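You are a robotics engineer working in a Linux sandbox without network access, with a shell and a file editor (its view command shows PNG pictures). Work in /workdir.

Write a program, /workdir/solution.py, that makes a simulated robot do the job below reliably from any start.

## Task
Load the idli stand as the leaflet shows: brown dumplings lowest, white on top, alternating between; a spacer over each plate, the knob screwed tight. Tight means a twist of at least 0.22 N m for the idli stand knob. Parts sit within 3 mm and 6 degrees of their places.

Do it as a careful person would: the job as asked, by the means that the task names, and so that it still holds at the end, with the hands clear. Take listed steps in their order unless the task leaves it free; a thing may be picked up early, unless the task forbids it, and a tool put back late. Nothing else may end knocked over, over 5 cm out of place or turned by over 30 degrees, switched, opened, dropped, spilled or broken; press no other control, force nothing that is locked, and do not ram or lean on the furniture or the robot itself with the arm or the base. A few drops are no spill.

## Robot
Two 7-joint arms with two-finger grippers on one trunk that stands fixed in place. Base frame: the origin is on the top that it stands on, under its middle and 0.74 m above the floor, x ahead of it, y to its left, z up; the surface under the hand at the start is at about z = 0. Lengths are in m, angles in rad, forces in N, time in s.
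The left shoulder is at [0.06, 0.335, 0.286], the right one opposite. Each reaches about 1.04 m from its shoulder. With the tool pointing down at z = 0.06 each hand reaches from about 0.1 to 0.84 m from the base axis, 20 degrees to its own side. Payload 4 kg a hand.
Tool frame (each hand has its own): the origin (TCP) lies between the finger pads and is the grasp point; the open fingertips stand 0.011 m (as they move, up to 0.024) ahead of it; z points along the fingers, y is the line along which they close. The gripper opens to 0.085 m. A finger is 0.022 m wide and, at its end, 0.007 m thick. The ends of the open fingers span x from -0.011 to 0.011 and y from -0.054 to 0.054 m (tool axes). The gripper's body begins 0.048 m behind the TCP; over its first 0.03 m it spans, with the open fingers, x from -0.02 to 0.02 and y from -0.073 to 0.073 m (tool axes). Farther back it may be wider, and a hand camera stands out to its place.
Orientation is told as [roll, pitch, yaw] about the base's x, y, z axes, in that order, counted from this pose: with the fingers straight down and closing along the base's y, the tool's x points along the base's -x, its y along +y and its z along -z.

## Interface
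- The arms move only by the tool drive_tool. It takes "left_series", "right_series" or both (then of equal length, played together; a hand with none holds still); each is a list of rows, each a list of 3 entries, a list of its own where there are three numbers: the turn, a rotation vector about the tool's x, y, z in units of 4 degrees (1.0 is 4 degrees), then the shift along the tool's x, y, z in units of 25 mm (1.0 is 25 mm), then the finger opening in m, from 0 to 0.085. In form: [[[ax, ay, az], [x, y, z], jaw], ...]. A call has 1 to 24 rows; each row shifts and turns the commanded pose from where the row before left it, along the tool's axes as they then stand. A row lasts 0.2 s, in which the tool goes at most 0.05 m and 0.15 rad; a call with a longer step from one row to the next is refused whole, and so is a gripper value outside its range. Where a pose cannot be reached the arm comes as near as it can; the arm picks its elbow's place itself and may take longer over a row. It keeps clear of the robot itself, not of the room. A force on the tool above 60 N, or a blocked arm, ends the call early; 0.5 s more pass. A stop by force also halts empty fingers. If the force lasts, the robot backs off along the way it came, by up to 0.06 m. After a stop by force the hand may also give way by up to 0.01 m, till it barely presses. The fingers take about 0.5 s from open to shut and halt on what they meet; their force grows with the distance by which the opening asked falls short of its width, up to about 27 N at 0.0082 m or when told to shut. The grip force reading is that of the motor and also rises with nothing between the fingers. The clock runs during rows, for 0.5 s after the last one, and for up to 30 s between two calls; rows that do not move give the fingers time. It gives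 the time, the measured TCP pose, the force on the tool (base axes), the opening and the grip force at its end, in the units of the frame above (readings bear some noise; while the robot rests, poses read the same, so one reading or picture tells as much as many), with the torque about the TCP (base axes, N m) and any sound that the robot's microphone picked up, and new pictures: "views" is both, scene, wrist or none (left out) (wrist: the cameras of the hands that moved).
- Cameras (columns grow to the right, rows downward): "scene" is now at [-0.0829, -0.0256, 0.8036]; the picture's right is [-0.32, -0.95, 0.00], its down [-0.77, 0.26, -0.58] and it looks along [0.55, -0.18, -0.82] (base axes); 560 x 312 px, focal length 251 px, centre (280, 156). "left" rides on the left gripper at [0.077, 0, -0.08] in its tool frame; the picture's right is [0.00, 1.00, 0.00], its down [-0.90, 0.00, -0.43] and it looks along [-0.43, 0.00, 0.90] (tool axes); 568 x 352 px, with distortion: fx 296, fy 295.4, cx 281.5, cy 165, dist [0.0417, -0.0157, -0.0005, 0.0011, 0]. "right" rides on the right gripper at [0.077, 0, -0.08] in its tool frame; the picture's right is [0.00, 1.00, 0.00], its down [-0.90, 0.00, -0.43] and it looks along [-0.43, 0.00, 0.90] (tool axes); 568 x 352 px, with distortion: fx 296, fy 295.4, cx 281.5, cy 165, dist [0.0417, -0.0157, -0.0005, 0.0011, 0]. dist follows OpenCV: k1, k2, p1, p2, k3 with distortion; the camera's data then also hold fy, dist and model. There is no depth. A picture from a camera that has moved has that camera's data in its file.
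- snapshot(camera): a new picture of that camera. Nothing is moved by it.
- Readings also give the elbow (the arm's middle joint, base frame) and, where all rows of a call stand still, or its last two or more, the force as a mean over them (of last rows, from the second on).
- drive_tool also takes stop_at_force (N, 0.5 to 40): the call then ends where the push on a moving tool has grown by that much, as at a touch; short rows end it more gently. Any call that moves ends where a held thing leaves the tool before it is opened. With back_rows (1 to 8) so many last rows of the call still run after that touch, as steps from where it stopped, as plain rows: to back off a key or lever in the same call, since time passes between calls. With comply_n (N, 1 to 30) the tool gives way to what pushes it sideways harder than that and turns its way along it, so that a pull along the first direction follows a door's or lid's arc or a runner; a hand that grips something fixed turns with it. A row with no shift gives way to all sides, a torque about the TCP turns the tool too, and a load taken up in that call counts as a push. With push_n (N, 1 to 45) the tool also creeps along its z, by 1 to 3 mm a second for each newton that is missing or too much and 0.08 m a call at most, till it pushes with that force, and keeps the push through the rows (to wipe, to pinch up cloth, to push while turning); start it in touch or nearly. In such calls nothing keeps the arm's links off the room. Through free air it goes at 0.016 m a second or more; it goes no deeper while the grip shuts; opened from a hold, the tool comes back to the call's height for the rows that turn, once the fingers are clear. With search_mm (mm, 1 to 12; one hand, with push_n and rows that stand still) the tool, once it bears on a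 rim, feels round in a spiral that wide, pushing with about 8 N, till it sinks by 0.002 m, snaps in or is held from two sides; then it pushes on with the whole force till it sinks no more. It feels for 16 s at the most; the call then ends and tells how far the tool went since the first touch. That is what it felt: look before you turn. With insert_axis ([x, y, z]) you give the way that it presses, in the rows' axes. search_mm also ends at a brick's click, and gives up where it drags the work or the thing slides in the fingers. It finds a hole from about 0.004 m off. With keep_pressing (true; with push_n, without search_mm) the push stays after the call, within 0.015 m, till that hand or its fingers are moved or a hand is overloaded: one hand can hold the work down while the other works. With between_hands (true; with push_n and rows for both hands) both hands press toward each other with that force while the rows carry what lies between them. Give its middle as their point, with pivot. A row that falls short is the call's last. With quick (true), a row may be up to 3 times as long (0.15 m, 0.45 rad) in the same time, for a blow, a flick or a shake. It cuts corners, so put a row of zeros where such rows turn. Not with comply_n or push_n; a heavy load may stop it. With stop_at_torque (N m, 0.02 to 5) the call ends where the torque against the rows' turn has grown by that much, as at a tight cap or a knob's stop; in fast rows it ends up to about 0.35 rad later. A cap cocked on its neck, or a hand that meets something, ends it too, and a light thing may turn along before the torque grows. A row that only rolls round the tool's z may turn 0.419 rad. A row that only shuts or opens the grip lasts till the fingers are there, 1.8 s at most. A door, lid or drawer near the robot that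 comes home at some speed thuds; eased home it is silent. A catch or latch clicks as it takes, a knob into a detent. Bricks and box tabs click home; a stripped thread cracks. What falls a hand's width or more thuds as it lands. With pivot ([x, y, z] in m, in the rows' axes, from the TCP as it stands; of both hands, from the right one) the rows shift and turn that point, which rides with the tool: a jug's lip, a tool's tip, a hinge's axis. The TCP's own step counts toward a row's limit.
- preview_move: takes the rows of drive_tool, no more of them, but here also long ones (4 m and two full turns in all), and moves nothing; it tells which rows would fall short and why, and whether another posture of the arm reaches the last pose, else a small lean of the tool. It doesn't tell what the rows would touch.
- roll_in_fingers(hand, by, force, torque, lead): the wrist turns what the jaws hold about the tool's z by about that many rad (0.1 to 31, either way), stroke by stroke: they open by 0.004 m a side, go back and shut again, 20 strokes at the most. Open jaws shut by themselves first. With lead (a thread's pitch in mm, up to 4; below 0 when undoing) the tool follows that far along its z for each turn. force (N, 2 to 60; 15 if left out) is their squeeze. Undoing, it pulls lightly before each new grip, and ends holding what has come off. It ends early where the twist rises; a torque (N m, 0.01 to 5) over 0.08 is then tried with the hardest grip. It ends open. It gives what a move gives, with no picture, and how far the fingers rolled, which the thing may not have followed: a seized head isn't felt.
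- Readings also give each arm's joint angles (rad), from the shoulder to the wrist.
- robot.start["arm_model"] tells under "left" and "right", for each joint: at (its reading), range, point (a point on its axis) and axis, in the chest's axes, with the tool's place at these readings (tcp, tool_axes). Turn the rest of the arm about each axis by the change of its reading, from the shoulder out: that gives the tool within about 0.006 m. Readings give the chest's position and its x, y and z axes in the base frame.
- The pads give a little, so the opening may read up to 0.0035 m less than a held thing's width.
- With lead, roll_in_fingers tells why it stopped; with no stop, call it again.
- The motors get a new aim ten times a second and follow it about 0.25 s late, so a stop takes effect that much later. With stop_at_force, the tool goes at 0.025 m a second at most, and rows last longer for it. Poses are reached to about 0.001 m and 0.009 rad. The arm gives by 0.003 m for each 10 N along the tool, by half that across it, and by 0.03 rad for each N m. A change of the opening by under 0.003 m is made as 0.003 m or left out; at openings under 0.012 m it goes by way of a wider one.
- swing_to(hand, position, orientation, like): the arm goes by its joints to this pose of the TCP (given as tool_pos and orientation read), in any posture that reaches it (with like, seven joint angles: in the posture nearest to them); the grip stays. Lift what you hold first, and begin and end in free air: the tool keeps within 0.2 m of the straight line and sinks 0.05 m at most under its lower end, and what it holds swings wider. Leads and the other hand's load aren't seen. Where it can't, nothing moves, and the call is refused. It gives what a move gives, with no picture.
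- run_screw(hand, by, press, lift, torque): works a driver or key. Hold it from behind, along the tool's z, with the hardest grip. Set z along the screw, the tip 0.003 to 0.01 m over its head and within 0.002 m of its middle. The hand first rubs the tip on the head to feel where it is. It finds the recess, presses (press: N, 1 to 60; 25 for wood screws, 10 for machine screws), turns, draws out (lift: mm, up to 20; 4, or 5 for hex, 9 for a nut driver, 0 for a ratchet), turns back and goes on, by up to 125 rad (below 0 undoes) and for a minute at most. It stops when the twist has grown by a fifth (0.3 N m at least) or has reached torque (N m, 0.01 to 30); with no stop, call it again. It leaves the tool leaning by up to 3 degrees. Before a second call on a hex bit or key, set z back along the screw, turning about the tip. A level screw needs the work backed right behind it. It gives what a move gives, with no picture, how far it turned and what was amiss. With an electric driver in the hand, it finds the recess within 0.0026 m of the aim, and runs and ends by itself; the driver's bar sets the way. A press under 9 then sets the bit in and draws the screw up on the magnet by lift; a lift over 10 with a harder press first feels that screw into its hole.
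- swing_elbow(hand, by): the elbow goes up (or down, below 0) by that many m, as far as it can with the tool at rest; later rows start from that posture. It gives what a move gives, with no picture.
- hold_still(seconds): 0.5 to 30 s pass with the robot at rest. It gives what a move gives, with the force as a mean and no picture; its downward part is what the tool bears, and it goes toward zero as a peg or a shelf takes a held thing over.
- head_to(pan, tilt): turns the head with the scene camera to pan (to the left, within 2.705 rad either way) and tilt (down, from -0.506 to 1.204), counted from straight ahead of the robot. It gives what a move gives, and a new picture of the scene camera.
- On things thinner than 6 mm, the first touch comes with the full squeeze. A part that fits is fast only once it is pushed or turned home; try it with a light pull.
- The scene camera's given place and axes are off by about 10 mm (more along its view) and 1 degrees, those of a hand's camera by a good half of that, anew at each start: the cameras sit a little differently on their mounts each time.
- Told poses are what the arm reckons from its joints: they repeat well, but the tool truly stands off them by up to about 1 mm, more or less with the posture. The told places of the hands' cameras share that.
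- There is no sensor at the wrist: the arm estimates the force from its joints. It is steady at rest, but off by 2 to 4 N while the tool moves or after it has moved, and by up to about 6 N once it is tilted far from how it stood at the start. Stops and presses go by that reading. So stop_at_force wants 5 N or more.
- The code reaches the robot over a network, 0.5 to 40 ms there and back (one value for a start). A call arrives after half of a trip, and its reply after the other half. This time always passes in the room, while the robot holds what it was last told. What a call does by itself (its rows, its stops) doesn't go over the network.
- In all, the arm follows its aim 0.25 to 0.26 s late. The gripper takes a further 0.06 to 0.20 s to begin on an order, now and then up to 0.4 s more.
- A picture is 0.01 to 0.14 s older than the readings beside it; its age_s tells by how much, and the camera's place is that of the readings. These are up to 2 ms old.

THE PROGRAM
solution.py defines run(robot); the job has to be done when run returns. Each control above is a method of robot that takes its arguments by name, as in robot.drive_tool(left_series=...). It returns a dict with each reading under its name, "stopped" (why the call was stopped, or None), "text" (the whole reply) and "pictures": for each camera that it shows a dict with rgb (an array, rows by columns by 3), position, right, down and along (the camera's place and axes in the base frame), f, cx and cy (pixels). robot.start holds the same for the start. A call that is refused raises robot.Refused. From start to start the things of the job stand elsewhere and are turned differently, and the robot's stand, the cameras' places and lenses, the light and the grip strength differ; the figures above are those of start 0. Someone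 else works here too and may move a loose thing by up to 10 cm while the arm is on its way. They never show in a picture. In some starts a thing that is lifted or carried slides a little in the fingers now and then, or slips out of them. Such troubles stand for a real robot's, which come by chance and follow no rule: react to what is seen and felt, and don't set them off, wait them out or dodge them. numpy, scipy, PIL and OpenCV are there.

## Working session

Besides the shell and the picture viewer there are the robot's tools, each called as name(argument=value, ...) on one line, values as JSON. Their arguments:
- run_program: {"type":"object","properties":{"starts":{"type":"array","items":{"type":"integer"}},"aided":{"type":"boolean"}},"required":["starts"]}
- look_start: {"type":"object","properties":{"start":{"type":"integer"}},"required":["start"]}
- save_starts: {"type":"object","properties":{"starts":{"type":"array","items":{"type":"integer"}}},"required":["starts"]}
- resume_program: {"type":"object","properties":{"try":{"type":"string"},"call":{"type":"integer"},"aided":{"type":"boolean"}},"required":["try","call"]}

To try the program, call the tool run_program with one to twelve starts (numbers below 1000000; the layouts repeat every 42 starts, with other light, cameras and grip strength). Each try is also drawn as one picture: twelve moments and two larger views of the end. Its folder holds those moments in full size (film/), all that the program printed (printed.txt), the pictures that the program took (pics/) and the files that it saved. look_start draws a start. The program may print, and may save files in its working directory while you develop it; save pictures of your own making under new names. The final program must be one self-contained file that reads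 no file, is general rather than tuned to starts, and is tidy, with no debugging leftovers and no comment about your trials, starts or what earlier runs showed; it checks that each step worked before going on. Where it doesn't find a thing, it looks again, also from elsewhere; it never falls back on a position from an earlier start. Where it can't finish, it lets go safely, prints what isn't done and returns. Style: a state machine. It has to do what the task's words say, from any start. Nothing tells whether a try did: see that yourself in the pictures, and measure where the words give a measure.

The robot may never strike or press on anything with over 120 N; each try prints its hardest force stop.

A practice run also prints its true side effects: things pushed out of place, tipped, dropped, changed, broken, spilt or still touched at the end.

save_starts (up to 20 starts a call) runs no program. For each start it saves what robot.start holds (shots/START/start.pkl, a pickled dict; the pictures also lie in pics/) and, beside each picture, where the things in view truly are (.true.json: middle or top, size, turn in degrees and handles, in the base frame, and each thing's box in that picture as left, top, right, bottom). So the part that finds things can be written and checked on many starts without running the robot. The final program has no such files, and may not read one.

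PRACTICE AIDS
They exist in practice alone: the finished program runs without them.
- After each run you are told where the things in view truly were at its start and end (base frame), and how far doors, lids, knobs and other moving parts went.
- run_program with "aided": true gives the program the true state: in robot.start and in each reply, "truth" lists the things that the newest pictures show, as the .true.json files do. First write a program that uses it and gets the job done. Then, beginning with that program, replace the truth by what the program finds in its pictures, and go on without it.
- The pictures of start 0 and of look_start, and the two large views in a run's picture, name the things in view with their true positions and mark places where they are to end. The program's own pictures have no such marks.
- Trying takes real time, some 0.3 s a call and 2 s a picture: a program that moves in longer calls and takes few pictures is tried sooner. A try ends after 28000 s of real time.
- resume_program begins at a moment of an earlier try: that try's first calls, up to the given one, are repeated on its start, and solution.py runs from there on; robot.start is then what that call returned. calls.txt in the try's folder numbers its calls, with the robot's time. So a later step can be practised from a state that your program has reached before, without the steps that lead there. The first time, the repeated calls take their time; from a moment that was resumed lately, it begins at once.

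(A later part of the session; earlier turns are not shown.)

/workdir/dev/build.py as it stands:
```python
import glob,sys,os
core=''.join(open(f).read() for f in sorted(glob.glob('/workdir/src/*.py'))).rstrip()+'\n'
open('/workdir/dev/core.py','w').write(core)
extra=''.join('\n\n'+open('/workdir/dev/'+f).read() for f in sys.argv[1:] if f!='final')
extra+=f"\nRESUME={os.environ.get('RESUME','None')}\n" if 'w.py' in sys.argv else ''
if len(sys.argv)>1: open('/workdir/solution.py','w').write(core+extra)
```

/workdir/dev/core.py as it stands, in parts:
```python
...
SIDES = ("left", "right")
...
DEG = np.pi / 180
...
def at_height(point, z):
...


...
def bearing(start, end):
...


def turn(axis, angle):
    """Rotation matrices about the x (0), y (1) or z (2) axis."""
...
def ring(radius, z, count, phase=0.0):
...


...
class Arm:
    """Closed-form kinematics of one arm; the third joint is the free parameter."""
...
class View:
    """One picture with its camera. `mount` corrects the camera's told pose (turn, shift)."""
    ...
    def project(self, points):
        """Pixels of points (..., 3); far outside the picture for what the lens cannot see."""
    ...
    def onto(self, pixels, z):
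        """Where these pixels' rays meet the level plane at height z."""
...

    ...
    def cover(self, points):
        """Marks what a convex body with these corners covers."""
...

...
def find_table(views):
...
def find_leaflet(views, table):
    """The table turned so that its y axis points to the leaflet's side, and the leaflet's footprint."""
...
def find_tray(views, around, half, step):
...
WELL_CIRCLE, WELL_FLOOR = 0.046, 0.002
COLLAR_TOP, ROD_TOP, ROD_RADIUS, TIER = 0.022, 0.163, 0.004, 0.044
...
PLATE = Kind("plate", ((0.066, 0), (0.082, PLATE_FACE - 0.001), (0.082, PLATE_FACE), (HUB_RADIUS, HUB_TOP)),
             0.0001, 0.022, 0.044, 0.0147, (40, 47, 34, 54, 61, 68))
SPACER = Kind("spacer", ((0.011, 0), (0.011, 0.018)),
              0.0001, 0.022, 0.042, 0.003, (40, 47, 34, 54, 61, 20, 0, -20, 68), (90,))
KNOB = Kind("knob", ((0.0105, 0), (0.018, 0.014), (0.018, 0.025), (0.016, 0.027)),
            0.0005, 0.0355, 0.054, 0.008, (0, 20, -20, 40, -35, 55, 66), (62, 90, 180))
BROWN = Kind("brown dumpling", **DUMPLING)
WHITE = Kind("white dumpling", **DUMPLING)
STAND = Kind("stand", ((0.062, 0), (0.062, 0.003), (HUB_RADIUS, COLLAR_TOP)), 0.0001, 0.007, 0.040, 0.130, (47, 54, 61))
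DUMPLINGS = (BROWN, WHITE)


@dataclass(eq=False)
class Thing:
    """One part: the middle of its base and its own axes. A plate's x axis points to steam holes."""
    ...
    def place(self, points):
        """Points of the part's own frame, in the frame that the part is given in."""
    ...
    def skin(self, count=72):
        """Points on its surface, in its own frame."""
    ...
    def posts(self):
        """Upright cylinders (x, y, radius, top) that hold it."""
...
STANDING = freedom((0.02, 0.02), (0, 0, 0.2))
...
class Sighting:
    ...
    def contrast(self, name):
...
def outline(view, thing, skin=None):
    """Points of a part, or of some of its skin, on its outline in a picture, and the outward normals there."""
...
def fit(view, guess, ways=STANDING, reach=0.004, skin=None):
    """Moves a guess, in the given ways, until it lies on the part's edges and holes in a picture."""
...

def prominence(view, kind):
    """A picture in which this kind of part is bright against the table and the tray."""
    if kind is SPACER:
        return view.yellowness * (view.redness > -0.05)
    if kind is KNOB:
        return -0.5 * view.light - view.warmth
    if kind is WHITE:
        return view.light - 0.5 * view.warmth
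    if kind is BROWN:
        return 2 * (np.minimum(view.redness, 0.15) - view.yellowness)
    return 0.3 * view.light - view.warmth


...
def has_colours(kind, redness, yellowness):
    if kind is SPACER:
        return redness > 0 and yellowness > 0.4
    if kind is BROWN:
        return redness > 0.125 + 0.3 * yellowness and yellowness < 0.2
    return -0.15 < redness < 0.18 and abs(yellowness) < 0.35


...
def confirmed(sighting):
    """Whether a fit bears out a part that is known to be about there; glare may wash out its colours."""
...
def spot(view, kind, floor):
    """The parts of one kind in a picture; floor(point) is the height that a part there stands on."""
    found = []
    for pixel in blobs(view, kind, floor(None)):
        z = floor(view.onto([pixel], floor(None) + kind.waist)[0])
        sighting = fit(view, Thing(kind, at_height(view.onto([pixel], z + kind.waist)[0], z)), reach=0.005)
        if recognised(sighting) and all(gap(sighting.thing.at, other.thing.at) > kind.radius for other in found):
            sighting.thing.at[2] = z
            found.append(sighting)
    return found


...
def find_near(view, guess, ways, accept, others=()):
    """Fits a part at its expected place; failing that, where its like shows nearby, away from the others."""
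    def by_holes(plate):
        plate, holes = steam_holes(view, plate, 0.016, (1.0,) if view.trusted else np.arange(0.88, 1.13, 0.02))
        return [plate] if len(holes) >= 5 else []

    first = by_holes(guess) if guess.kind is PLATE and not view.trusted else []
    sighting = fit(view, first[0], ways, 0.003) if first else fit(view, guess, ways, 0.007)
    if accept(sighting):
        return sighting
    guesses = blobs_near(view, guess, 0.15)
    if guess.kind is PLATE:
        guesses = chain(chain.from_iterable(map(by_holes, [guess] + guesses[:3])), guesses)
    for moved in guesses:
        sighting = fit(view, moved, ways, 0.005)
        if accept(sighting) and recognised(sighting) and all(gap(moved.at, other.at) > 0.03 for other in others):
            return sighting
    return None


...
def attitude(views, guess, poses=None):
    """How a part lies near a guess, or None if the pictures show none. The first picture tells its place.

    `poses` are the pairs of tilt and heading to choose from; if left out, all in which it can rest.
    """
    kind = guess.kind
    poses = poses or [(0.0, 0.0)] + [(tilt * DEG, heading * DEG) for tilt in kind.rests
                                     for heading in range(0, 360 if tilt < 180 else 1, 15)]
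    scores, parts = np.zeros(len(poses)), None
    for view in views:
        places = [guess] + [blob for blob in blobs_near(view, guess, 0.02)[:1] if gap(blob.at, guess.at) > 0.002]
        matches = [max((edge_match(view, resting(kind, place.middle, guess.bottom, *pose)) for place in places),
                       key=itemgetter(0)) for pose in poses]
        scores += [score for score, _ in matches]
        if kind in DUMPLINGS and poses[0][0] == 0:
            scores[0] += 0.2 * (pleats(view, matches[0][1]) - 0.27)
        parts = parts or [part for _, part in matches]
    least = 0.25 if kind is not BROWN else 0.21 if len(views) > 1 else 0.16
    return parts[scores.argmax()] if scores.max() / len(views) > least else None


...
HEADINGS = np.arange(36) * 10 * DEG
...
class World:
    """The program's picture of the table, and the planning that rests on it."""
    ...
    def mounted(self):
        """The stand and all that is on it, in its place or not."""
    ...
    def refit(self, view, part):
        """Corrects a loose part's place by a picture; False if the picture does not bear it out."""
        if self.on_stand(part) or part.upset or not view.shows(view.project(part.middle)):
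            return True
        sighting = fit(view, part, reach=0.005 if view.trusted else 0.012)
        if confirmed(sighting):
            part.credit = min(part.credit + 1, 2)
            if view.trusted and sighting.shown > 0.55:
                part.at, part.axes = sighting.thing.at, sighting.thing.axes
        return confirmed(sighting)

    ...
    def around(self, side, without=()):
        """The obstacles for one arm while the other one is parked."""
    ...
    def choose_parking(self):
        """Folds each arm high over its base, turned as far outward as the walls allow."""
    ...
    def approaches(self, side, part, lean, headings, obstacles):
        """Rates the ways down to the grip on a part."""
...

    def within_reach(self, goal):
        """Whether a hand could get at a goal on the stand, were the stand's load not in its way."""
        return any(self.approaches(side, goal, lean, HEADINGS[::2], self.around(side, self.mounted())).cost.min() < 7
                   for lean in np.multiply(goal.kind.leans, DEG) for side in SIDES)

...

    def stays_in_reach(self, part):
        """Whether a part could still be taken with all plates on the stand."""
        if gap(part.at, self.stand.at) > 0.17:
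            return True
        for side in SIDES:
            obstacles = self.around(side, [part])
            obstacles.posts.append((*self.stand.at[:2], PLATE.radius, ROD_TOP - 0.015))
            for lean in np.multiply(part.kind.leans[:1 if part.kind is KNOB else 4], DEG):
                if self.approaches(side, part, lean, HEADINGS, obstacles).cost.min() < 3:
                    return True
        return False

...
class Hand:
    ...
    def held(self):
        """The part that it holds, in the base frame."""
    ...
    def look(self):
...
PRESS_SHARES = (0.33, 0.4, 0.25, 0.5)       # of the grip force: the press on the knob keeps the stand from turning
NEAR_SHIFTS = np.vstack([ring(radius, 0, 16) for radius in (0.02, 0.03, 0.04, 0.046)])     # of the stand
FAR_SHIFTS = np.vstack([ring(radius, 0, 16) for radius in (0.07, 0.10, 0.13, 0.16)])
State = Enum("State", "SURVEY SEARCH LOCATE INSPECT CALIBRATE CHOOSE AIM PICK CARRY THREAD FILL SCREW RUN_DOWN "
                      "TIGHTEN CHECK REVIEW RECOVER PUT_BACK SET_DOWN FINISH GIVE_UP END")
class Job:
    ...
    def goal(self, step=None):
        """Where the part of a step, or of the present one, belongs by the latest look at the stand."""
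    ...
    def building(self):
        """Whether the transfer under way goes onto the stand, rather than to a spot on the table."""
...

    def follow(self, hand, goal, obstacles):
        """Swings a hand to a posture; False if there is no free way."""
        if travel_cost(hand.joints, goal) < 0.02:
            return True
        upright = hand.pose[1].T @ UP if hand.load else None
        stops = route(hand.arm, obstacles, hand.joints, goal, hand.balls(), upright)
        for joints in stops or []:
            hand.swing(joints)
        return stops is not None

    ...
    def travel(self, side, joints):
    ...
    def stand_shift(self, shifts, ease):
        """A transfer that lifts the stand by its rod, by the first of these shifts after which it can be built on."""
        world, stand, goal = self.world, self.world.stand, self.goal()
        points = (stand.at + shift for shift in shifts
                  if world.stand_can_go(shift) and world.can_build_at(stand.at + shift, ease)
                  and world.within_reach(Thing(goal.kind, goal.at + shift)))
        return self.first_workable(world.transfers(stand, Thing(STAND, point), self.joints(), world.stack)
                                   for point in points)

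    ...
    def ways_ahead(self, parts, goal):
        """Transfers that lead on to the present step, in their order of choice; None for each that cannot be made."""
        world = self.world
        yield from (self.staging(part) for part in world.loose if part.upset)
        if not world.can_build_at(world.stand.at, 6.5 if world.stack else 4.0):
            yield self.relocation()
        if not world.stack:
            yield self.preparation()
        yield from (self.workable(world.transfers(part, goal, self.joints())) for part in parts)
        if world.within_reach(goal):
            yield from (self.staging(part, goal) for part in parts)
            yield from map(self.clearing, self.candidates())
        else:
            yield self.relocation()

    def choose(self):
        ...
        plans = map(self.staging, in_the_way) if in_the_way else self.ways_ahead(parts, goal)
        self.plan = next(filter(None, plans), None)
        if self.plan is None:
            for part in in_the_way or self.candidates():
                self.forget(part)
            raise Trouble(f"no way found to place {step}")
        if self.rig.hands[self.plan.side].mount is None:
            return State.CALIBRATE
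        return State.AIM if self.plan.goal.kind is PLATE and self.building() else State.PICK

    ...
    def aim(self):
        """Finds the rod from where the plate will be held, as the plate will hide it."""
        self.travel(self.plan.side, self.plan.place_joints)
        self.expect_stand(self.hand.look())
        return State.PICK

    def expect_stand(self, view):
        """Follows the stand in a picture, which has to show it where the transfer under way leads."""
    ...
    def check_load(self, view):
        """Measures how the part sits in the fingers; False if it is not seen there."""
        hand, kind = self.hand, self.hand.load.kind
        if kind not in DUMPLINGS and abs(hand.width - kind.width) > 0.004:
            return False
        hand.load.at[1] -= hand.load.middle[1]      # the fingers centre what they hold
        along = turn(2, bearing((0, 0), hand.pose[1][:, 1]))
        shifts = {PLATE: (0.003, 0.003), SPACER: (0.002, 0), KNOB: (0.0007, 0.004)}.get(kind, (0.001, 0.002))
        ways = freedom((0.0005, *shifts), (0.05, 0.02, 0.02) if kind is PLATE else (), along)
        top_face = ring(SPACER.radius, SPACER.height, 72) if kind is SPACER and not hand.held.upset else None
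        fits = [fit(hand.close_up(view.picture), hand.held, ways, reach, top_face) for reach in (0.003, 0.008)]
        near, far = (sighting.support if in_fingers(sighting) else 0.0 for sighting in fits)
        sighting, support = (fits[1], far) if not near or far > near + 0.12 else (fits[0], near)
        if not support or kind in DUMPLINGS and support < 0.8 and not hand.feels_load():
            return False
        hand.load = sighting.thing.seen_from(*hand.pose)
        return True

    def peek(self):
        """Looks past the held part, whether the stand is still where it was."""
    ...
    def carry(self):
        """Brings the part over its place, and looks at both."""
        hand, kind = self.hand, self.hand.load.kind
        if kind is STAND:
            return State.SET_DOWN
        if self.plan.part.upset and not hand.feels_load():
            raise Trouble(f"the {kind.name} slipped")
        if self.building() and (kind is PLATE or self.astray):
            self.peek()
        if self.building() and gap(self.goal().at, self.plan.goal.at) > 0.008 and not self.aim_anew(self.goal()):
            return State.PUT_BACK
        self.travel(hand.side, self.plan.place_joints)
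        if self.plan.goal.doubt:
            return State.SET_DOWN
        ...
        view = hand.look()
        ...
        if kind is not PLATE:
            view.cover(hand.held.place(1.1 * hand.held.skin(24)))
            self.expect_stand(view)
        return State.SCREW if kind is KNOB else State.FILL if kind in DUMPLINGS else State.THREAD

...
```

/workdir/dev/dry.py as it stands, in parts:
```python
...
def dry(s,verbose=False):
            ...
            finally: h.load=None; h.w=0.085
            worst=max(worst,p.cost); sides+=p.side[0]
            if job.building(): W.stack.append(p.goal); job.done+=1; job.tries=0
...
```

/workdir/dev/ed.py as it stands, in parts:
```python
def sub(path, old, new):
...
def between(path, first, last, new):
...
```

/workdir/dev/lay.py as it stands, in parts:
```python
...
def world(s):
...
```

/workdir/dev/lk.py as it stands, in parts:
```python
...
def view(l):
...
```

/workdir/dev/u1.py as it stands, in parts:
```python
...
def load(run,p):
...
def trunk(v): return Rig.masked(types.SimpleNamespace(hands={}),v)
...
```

View /workdir/dev/m1.png

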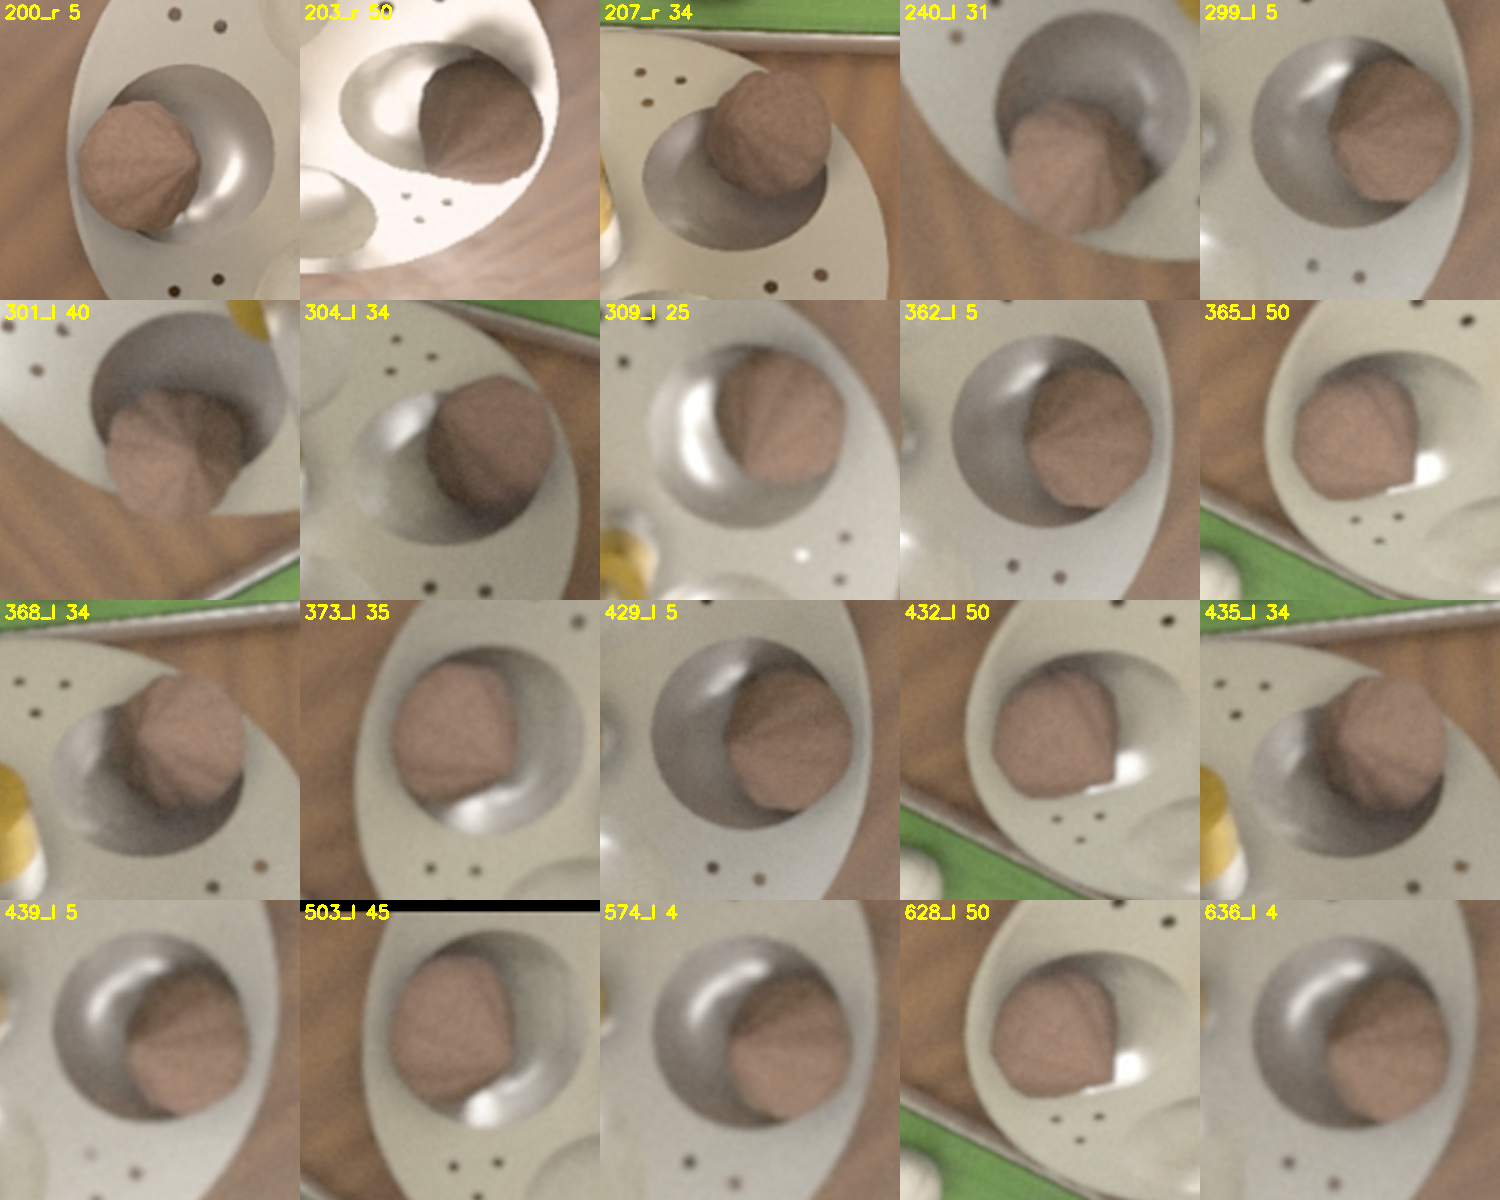

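```bash
cd /workdir/dev; cp -r ../src ../dev/src_080; cat > e10.py <<'EOF'
from ed import *
# steep lean hides the stand
sub(J,'''    def follow(self, hand, goal, obstacles):''','''    def blind(self):
        """Whether the held part or the fingers will hide the stand from where the part is put on."""
        return self.building() and (self.plan.part.kind is PLATE or self.plan.place_lean > BLIND_LEAN)

    def follow(self, hand, goal, obstacles):''')
sub(J,'''NEAR_SHIFTS = np''','''BLIND_LEAN = 50 * DEG                       # beyond it, shut fingers stand between the camera and the plate below
NEAR_SHIFTS = np''')
sub(J,'''State.AIM if self.plan.goal.kind is PLATE and self.building() else State.PICK''','''State.AIM if self.blind() else State.PICK''')
sub(J,'''        """Finds the rod from where the plate will be held, as the plate will hide it."""
        self.travel(self.plan.side, self.plan.place_joints)
        self.expect_stand(self.hand.look())
''','''        """Finds the rod from where the part will be held, while the hand is still open and empty."""
        self.travel(self.plan.side, self.plan.place_joints)
        (self.expect_stand if self.tries < 2 else self.world.follow_stand)(self.hand.look())
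''')
sub(J,'''        if self.building() and (kind is PLATE or self.astray):
            self.peek()
''','''        peeked = self.blind() or self.building() and self.astray
        if peeked:
            self.peek()
''')
sub(J,'''            view.cover(hand.held.place(1.1 * hand.held.skin(24)))
            self.expect_stand(view)
        return State.SCREW''','''            view.cover(hand.held.place(1.1 * hand.held.skin(24)))
            (self.world.follow_stand if peeked else self.expect_stand)(view)
        return State.SCREW''')

# spacer by its top face
sub(F,'''def prominence(view, kind):''','''def fit_standing(view, guess, ways=STANDING, reach=0.004):
    """Fits a part by its outline; a spacer by its top face, where that outshines the outline."""
    sighting = fit(view, guess, ways, reach)
    if guess.kind is SPACER and not confirmed(sighting):
        by_face = fit(view, guess, ways, reach, SPACER_FACE)
        if by_face and by_face.support > 0.9 and by_face.contrast("light") > 0.2:
            return by_face
    return sighting


def prominence(view, kind):''')
sub(F,'''        sighting = fit(view, Thing(kind, at_height(view.onto([pixel], z + kind.waist)[0], z)), reach=0.005)
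''','''        guess = Thing(kind, at_height(view.onto([pixel], z + kind.waist)[0], z))
        sighting = fit_standing(view, guess, reach=0.005)
''')
sub(F,'''if first else fit(view, guess, ways, 0.007)''','''if first else fit_standing(view, guess, ways, 0.007)''')
sub(F,'''        sighting = fit(view, moved, ways, 0.005)''','''        sighting = fit_standing(view, moved, ways, 0.005)''')
sub(W,'''        sighting = fit(view, part, reach=0.005 if''','''        sighting = fit_standing(view, part, reach=0.005 if''')
sub(T,'''DUMPLINGS = (BROWN, WHITE)
''','''DUMPLINGS = (BROWN, WHITE)
SPACER_FACE = ring(SPACER.radius, SPACER.height, 72)
SLOPE_TILT = 48             # degrees at which a dumpling may rest on the slope of a well
''')
sub(J,'''ring(SPACER.radius, SPACER.height, 72) if kind''','''SPACER_FACE if kind''')
sub(F,'''        return redness > 0 and yellowness > 0.4''','''        return redness > -0.03 and yellowness > 0.4''')

# a dumpling on the slope of a well
sub(F,'''    poses = poses or [(0.0, 0.0)] + [(tilt * DEG, heading * DEG) for tilt in kind.rests
''','''    tilts = kind.rests + (SLOPE_TILT,) * (kind in DUMPLINGS and guess.bottom > COLLAR_TOP)
    poses = poses or [(0.0, 0.0)] + [(tilt * DEG, heading * DEG) for tilt in tilts
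''')

# where the stand can be loaded
between(W,'''    def within_reach(self, goal):''','''    def stays_in_reach(''','''    def within_reach(self, goal, point, ease=7.0, leans=None):
        """Whether a hand could get at a goal on the stand, were the stand at this point and bare."""
        obstacles = {side: self.around(side, self.mounted()) for side in SIDES}
        for found in obstacles.values():
            found.posts += Thing(STAND, at_height(point, 0)).posts()
        return any(self.approaches(side, goal, lean, HEADINGS[::2], obstacles[side]).cost.min() < ease
                   for lean in np.multiply(leans or goal.kind.leans, DEG) for side in SIDES)

    def can_build_at(self, point, ease):
        """Whether a hand could stand plumb over a stand at this point, for the knob, and get at all its wells."""
        wells = point + ring(WELL_CIRCLE, COLLAR_TOP + WELL_FLOOR, 8)
        return (self.within_reach(Thing(KNOB, at_height(point, ROD_TOP)), point, ease, (0,))
                and all(self.within_reach(Thing(BROWN, well), point, ease + 3) for well in wells))

''')
sub(J,'''world.within_reach(Thing(goal.kind, goal.at + shift)))''','''world.within_reach(Thing(goal.kind, goal.at + shift), stand.at + shift))''')
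sub(J,'''        if world.within_reach(goal):''','''        if world.within_reach(goal, world.stand.at):''')
EOF
./py e10.py; ./py build.py; cat y3.py; sed -i 's/worst=max(worst,p.cost); sides+=p.side\[0\]/worst=max(worst,p.cost); sides+=p.side[0].upper() if job.blind() and p.part.kind is not PLATE else p.side[0]/' dry.py; cat lay.py | head -40; (timeout 500 ./py dry.py 37 30 31 32 33 34 35 36 38 39 40 41 > dry1.txt 2>&1 &) ; sleep 100; cat dry1.txt
```

```text
import sys; R=sys.argv[1]; a=int(sys.argv[2]); sys.argv[1]='zzz'
from t4 import *
ls=looks(R)
for i,l in enumerate(ls):
    if i>=a:
        o=offs(l); P=[p for p in truth(l) if p.kind is PLATE]
        if o: print(i,l['state'],l['done'],mm(P[0].at)[:2],' '.join(f"{k[0]}{k[1]}:{o[k][0]:.1f},{o[k][1]:.1f}" for k in sorted(o)))
import json,pickle,numpy as np
from core import *
from p1 import KINDS,from_truth

def layout(s):
    th={}
    for c in ('scene','left','right'):
        for t in json.load(open(f'/workdir/shots/{s}/pics/000_{c}.true.json'))['things']:
            if t['name'] in KINDS: th[(t['name'],tuple(t['centre']))]=t
    return [from_truth(t) for t in th.values()]
def world(s):
    st,v=scene(s)
    W=World({h:Arm(st,h) for h in SIDES})
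    T=find_table([v]); W.table,W.leaflet=find_leaflet([v],T)
    if s==23:
        W.table=Patch(T.centre,np.pi,T.size); W.leaflet=Patch(W.table.world([0.05,0.322,0]),np.pi,W.leaflet.size)
    g=level_grid((0.3,0),0.8,0.005,0.004)
    W.tray=best_patch(vote([v],leafiness,g)+0.5,g,TRAY_SIZE-0.02,np.arange(0,180,2)*DEG)[1]; W.tray.size=TRAY_SIZE
    L=layout(s); W.stand=[t for t in L if t.kind is STAND][0]; W.loose=[t for t in L if t.kind is not STAND]
    W.choose_parking()
    return st,W
if __name__=='__main__':
    P=[]
    for s in range(30):
        st,W=world(s); S=W.stand.at
        P+=[W.table.local(t.at) for t in W.things()]
        print(s,'stand',S[:2],'tab',W.table.local(S)[:2].round(2),'hd %4.0f'%(W.table.heading/DEG),'sp',sorted(round(gap(t.at,S),3) for t in W.loose if t.kind is SPACER),'pl',round(min(gap(t.at,S) for t in W.loose if t.kind is PLATE),3),'tray',round(-W.tray.inset(S),3),'leaf',round(-W.leaflet.inset(S),3),'minleaf',round(min(-W.leaflet.inset(t.at)-t.kind.radius for t in W.things()),3),'hz',st['left_tool_pos'][2],st['right_tool_pos'][2])
    P=np.array(P); print(P.min(0),P.max(0))
multiprocessing.pool.RemoteTraceback: 
"""
Traceback (most recent call last):
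  File "/workdir/dev/dry.py", line 40, in dry
    job,made=mk(s); W=job.world; t0=time.time(); out=[]; worst=0; sides=''
             ~~^^^
  File "/workdir/dev/dry.py", line 32, in mk
    W,made=cached(s); return fake(W),made
           ~~~~~~^^^
  File "/workdir/dev/dry.py", line 15, in cached
    st,W=world(s); pickle.dump(({k:st[k] for k in('arm_model','chest position')},[(p.centre,p.heading,p.size) for p in(W.table,W.leaflet,W.tray)],[(t.kind.name,t.at,t.axes) for t in W.loose+[W.stand]]),open(f,'wb'))
         ~~~~~^^^
  File "/workdir/dev/lay.py", line 12, in world
    st,v=scene(s)
         ^^^^^
NameError: name 'scene' is not defined
"""

The above exception was the direct cause of the following exception:

Traceback (most recent call last):
  File "/workdir/dev/dry.py", line 62, in <module>
    with Pool(2) as P: P.map(dry,A or range(30),1)
                       ~~~~~^^^^^^^^^^^^^^^^^^^^^^
NameError: name 'scene' is not defined
```

```bash
cd /workdir/dev; cat > lay.py <<'EOF'
import json,pickle,numpy as np
from core import *
from u1 import load,trunk
KINDS={'idli stand foot':STAND,'idli plate':PLATE,'brass spacer':SPACER,'ragi dumpling':BROWN,'rice dumpling':WHITE,'idli stand knob':KNOB}
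def from_truth(t):
    k=KINDS[t['name']]; return Thing(k,at_height(t['centre'],0 if k is STAND else t['centre'][2]-k.height/2),turn(2,np.radians(t['yaw'])))
def layout(s):
    th={}
    for c in ('scene','left','right'):
        for t in json.load(open(f'/workdir/shots/{s}/pics/000_{c}.true.json'))['things']:
            if t['name'] in KINDS: th[(t['name'],tuple(t['centre']))]=t
    return [from_truth(t) for t in th.values()]
def world(s):
    st=pickle.load(open(f'/workdir/shots/{s}/start.pkl','rb'))
    V=[trunk(View(load(f'080_start{s}',p+'_scene'))) for p in('001','004','005','006')]
    W=World({h:Arm(st,h) for h in SIDES})
    W.table,W.leaflet=find_leaflet(V,find_table(V)); W.tray=find_tray(V,W.table.centre,0.7,0.006)
    L=layout(s); W.stand=[t for t in L if t.kind is STAND][0]; W.loose=[t for t in L if t.kind is not STAND]
    W.choose_parking()
    return st,W
EOF
ls /tmp/lay*.pkl | wc -l; (timeout 500 ./py dry.py 37 30 31 32 33 34 35 36 38 39 40 41 > dry1.txt 2>&1 &) ; 
cat > u3.py <<'EOF'
from u1 import *
import core
for trip in (['200_right','203_right','207_right'],['299_left','301_left','304_left'],['362_left','365_left','368_left'],['429_left','432_left','435_left']):
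    V=[View(load('080_start31',p)) for p in trip]
    at=V[0].onto([V[0].project(np.array([0.303,-0.265,0.044]))],0.04)[0]
    g=Thing(BROWN,at_height(at,0.024)); p=attitude(V,g); print(trip[0],p and (round(p.tilt/DEG),round(bearing((0,0),p.axes[:,2])/DEG),p.middle))
EOF
./py u3.py; sleep 45; cat dry1.txt
```

```text
30
30 OK  32s worst 4.2 sw 64 rrrrrrrrlllllrrllll [0.341 0.122] ['spacer', 'knob']Traceback (most recent call last):
  File "/workdir/dev/u3.py", line 6, in <module>
    g=Thing(BROWN,at_height(at,0.024)); p=attitude(V,g); print(trip[0],p and (round(p.tilt/DEG),round(bearing((0,0),p.axes[:,2])/DEG),p.middle))
                                          ~~~~~~~~^^^^^
  File "/workdir/dev/core.py", line 900, in attitude
    tilts = kind.rests + (SLOPE_TILT,) * (kind in DUMPLINGS and guess.bottom > COLLAR_TOP)
                         ~~~~~~~~~~~~~~^~~~~~~~~~~~~~~~~~~~~~~~~~~~~~~~~~~~~~~~~~~~~~~~~~~
TypeError: can't multiply sequence by non-int of type 'numpy.bool'
```

```bash
cd /workdir/dev; cat dry1.txt; ps aux | grep dry | head; grep -n "SLOPE_TILT" -n ../src/*.py; wc -l ../src/*.py
```

```text
30 OK  32s worst 4.2 sw 64 rrrrrrrrlllllrrllll [0.341 0.122] ['spacer', 'knob']
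31 OK  30s worst 4.9 sw 67 rrrllrrrrrrrrrrrrrr [ 0.345 -0.233] ['spacer', 'knob']
37 FAIL 66s worst 7.5 sw 70 rrlrrrrrrrrrllrrrr [0.082 0.166] stand !#18:no way found t !#18:no way found t !#18:no way found t ['knob']
agent    15902  0.0  0.0   7696  3200 ?        S    03:34   0:00 timeout 500 ./py dry.py 37 30 31 32 33 34 35 36 38 39 40 41
agent    15932  0.0  0.0   4320  2664 ?        S    03:36   0:00 grep dry
../src/f_things.py:52:SLOPE_TILT = 48             # degrees at which a dumpling may rest on the slope of a well
../src/f_when_seen.py:342:    tilts = kind.rests + (SLOPE_TILT,) * (kind in DUMPLINGS and guess.bottom > COLLAR_TOP)
    88 ../src/a_head.py
   110 ../src/b_arm.py
    89 ../src/d_view.py
   122 ../src/e_room.py
   149 ../src/f_things.py
   377 ../src/f_when_seen.py
   166 ../src/g_plan.py
   423 ../src/h_world.py
   235 ../src/k_rig.py
   930 ../src/m_job.py
  2689 total
```

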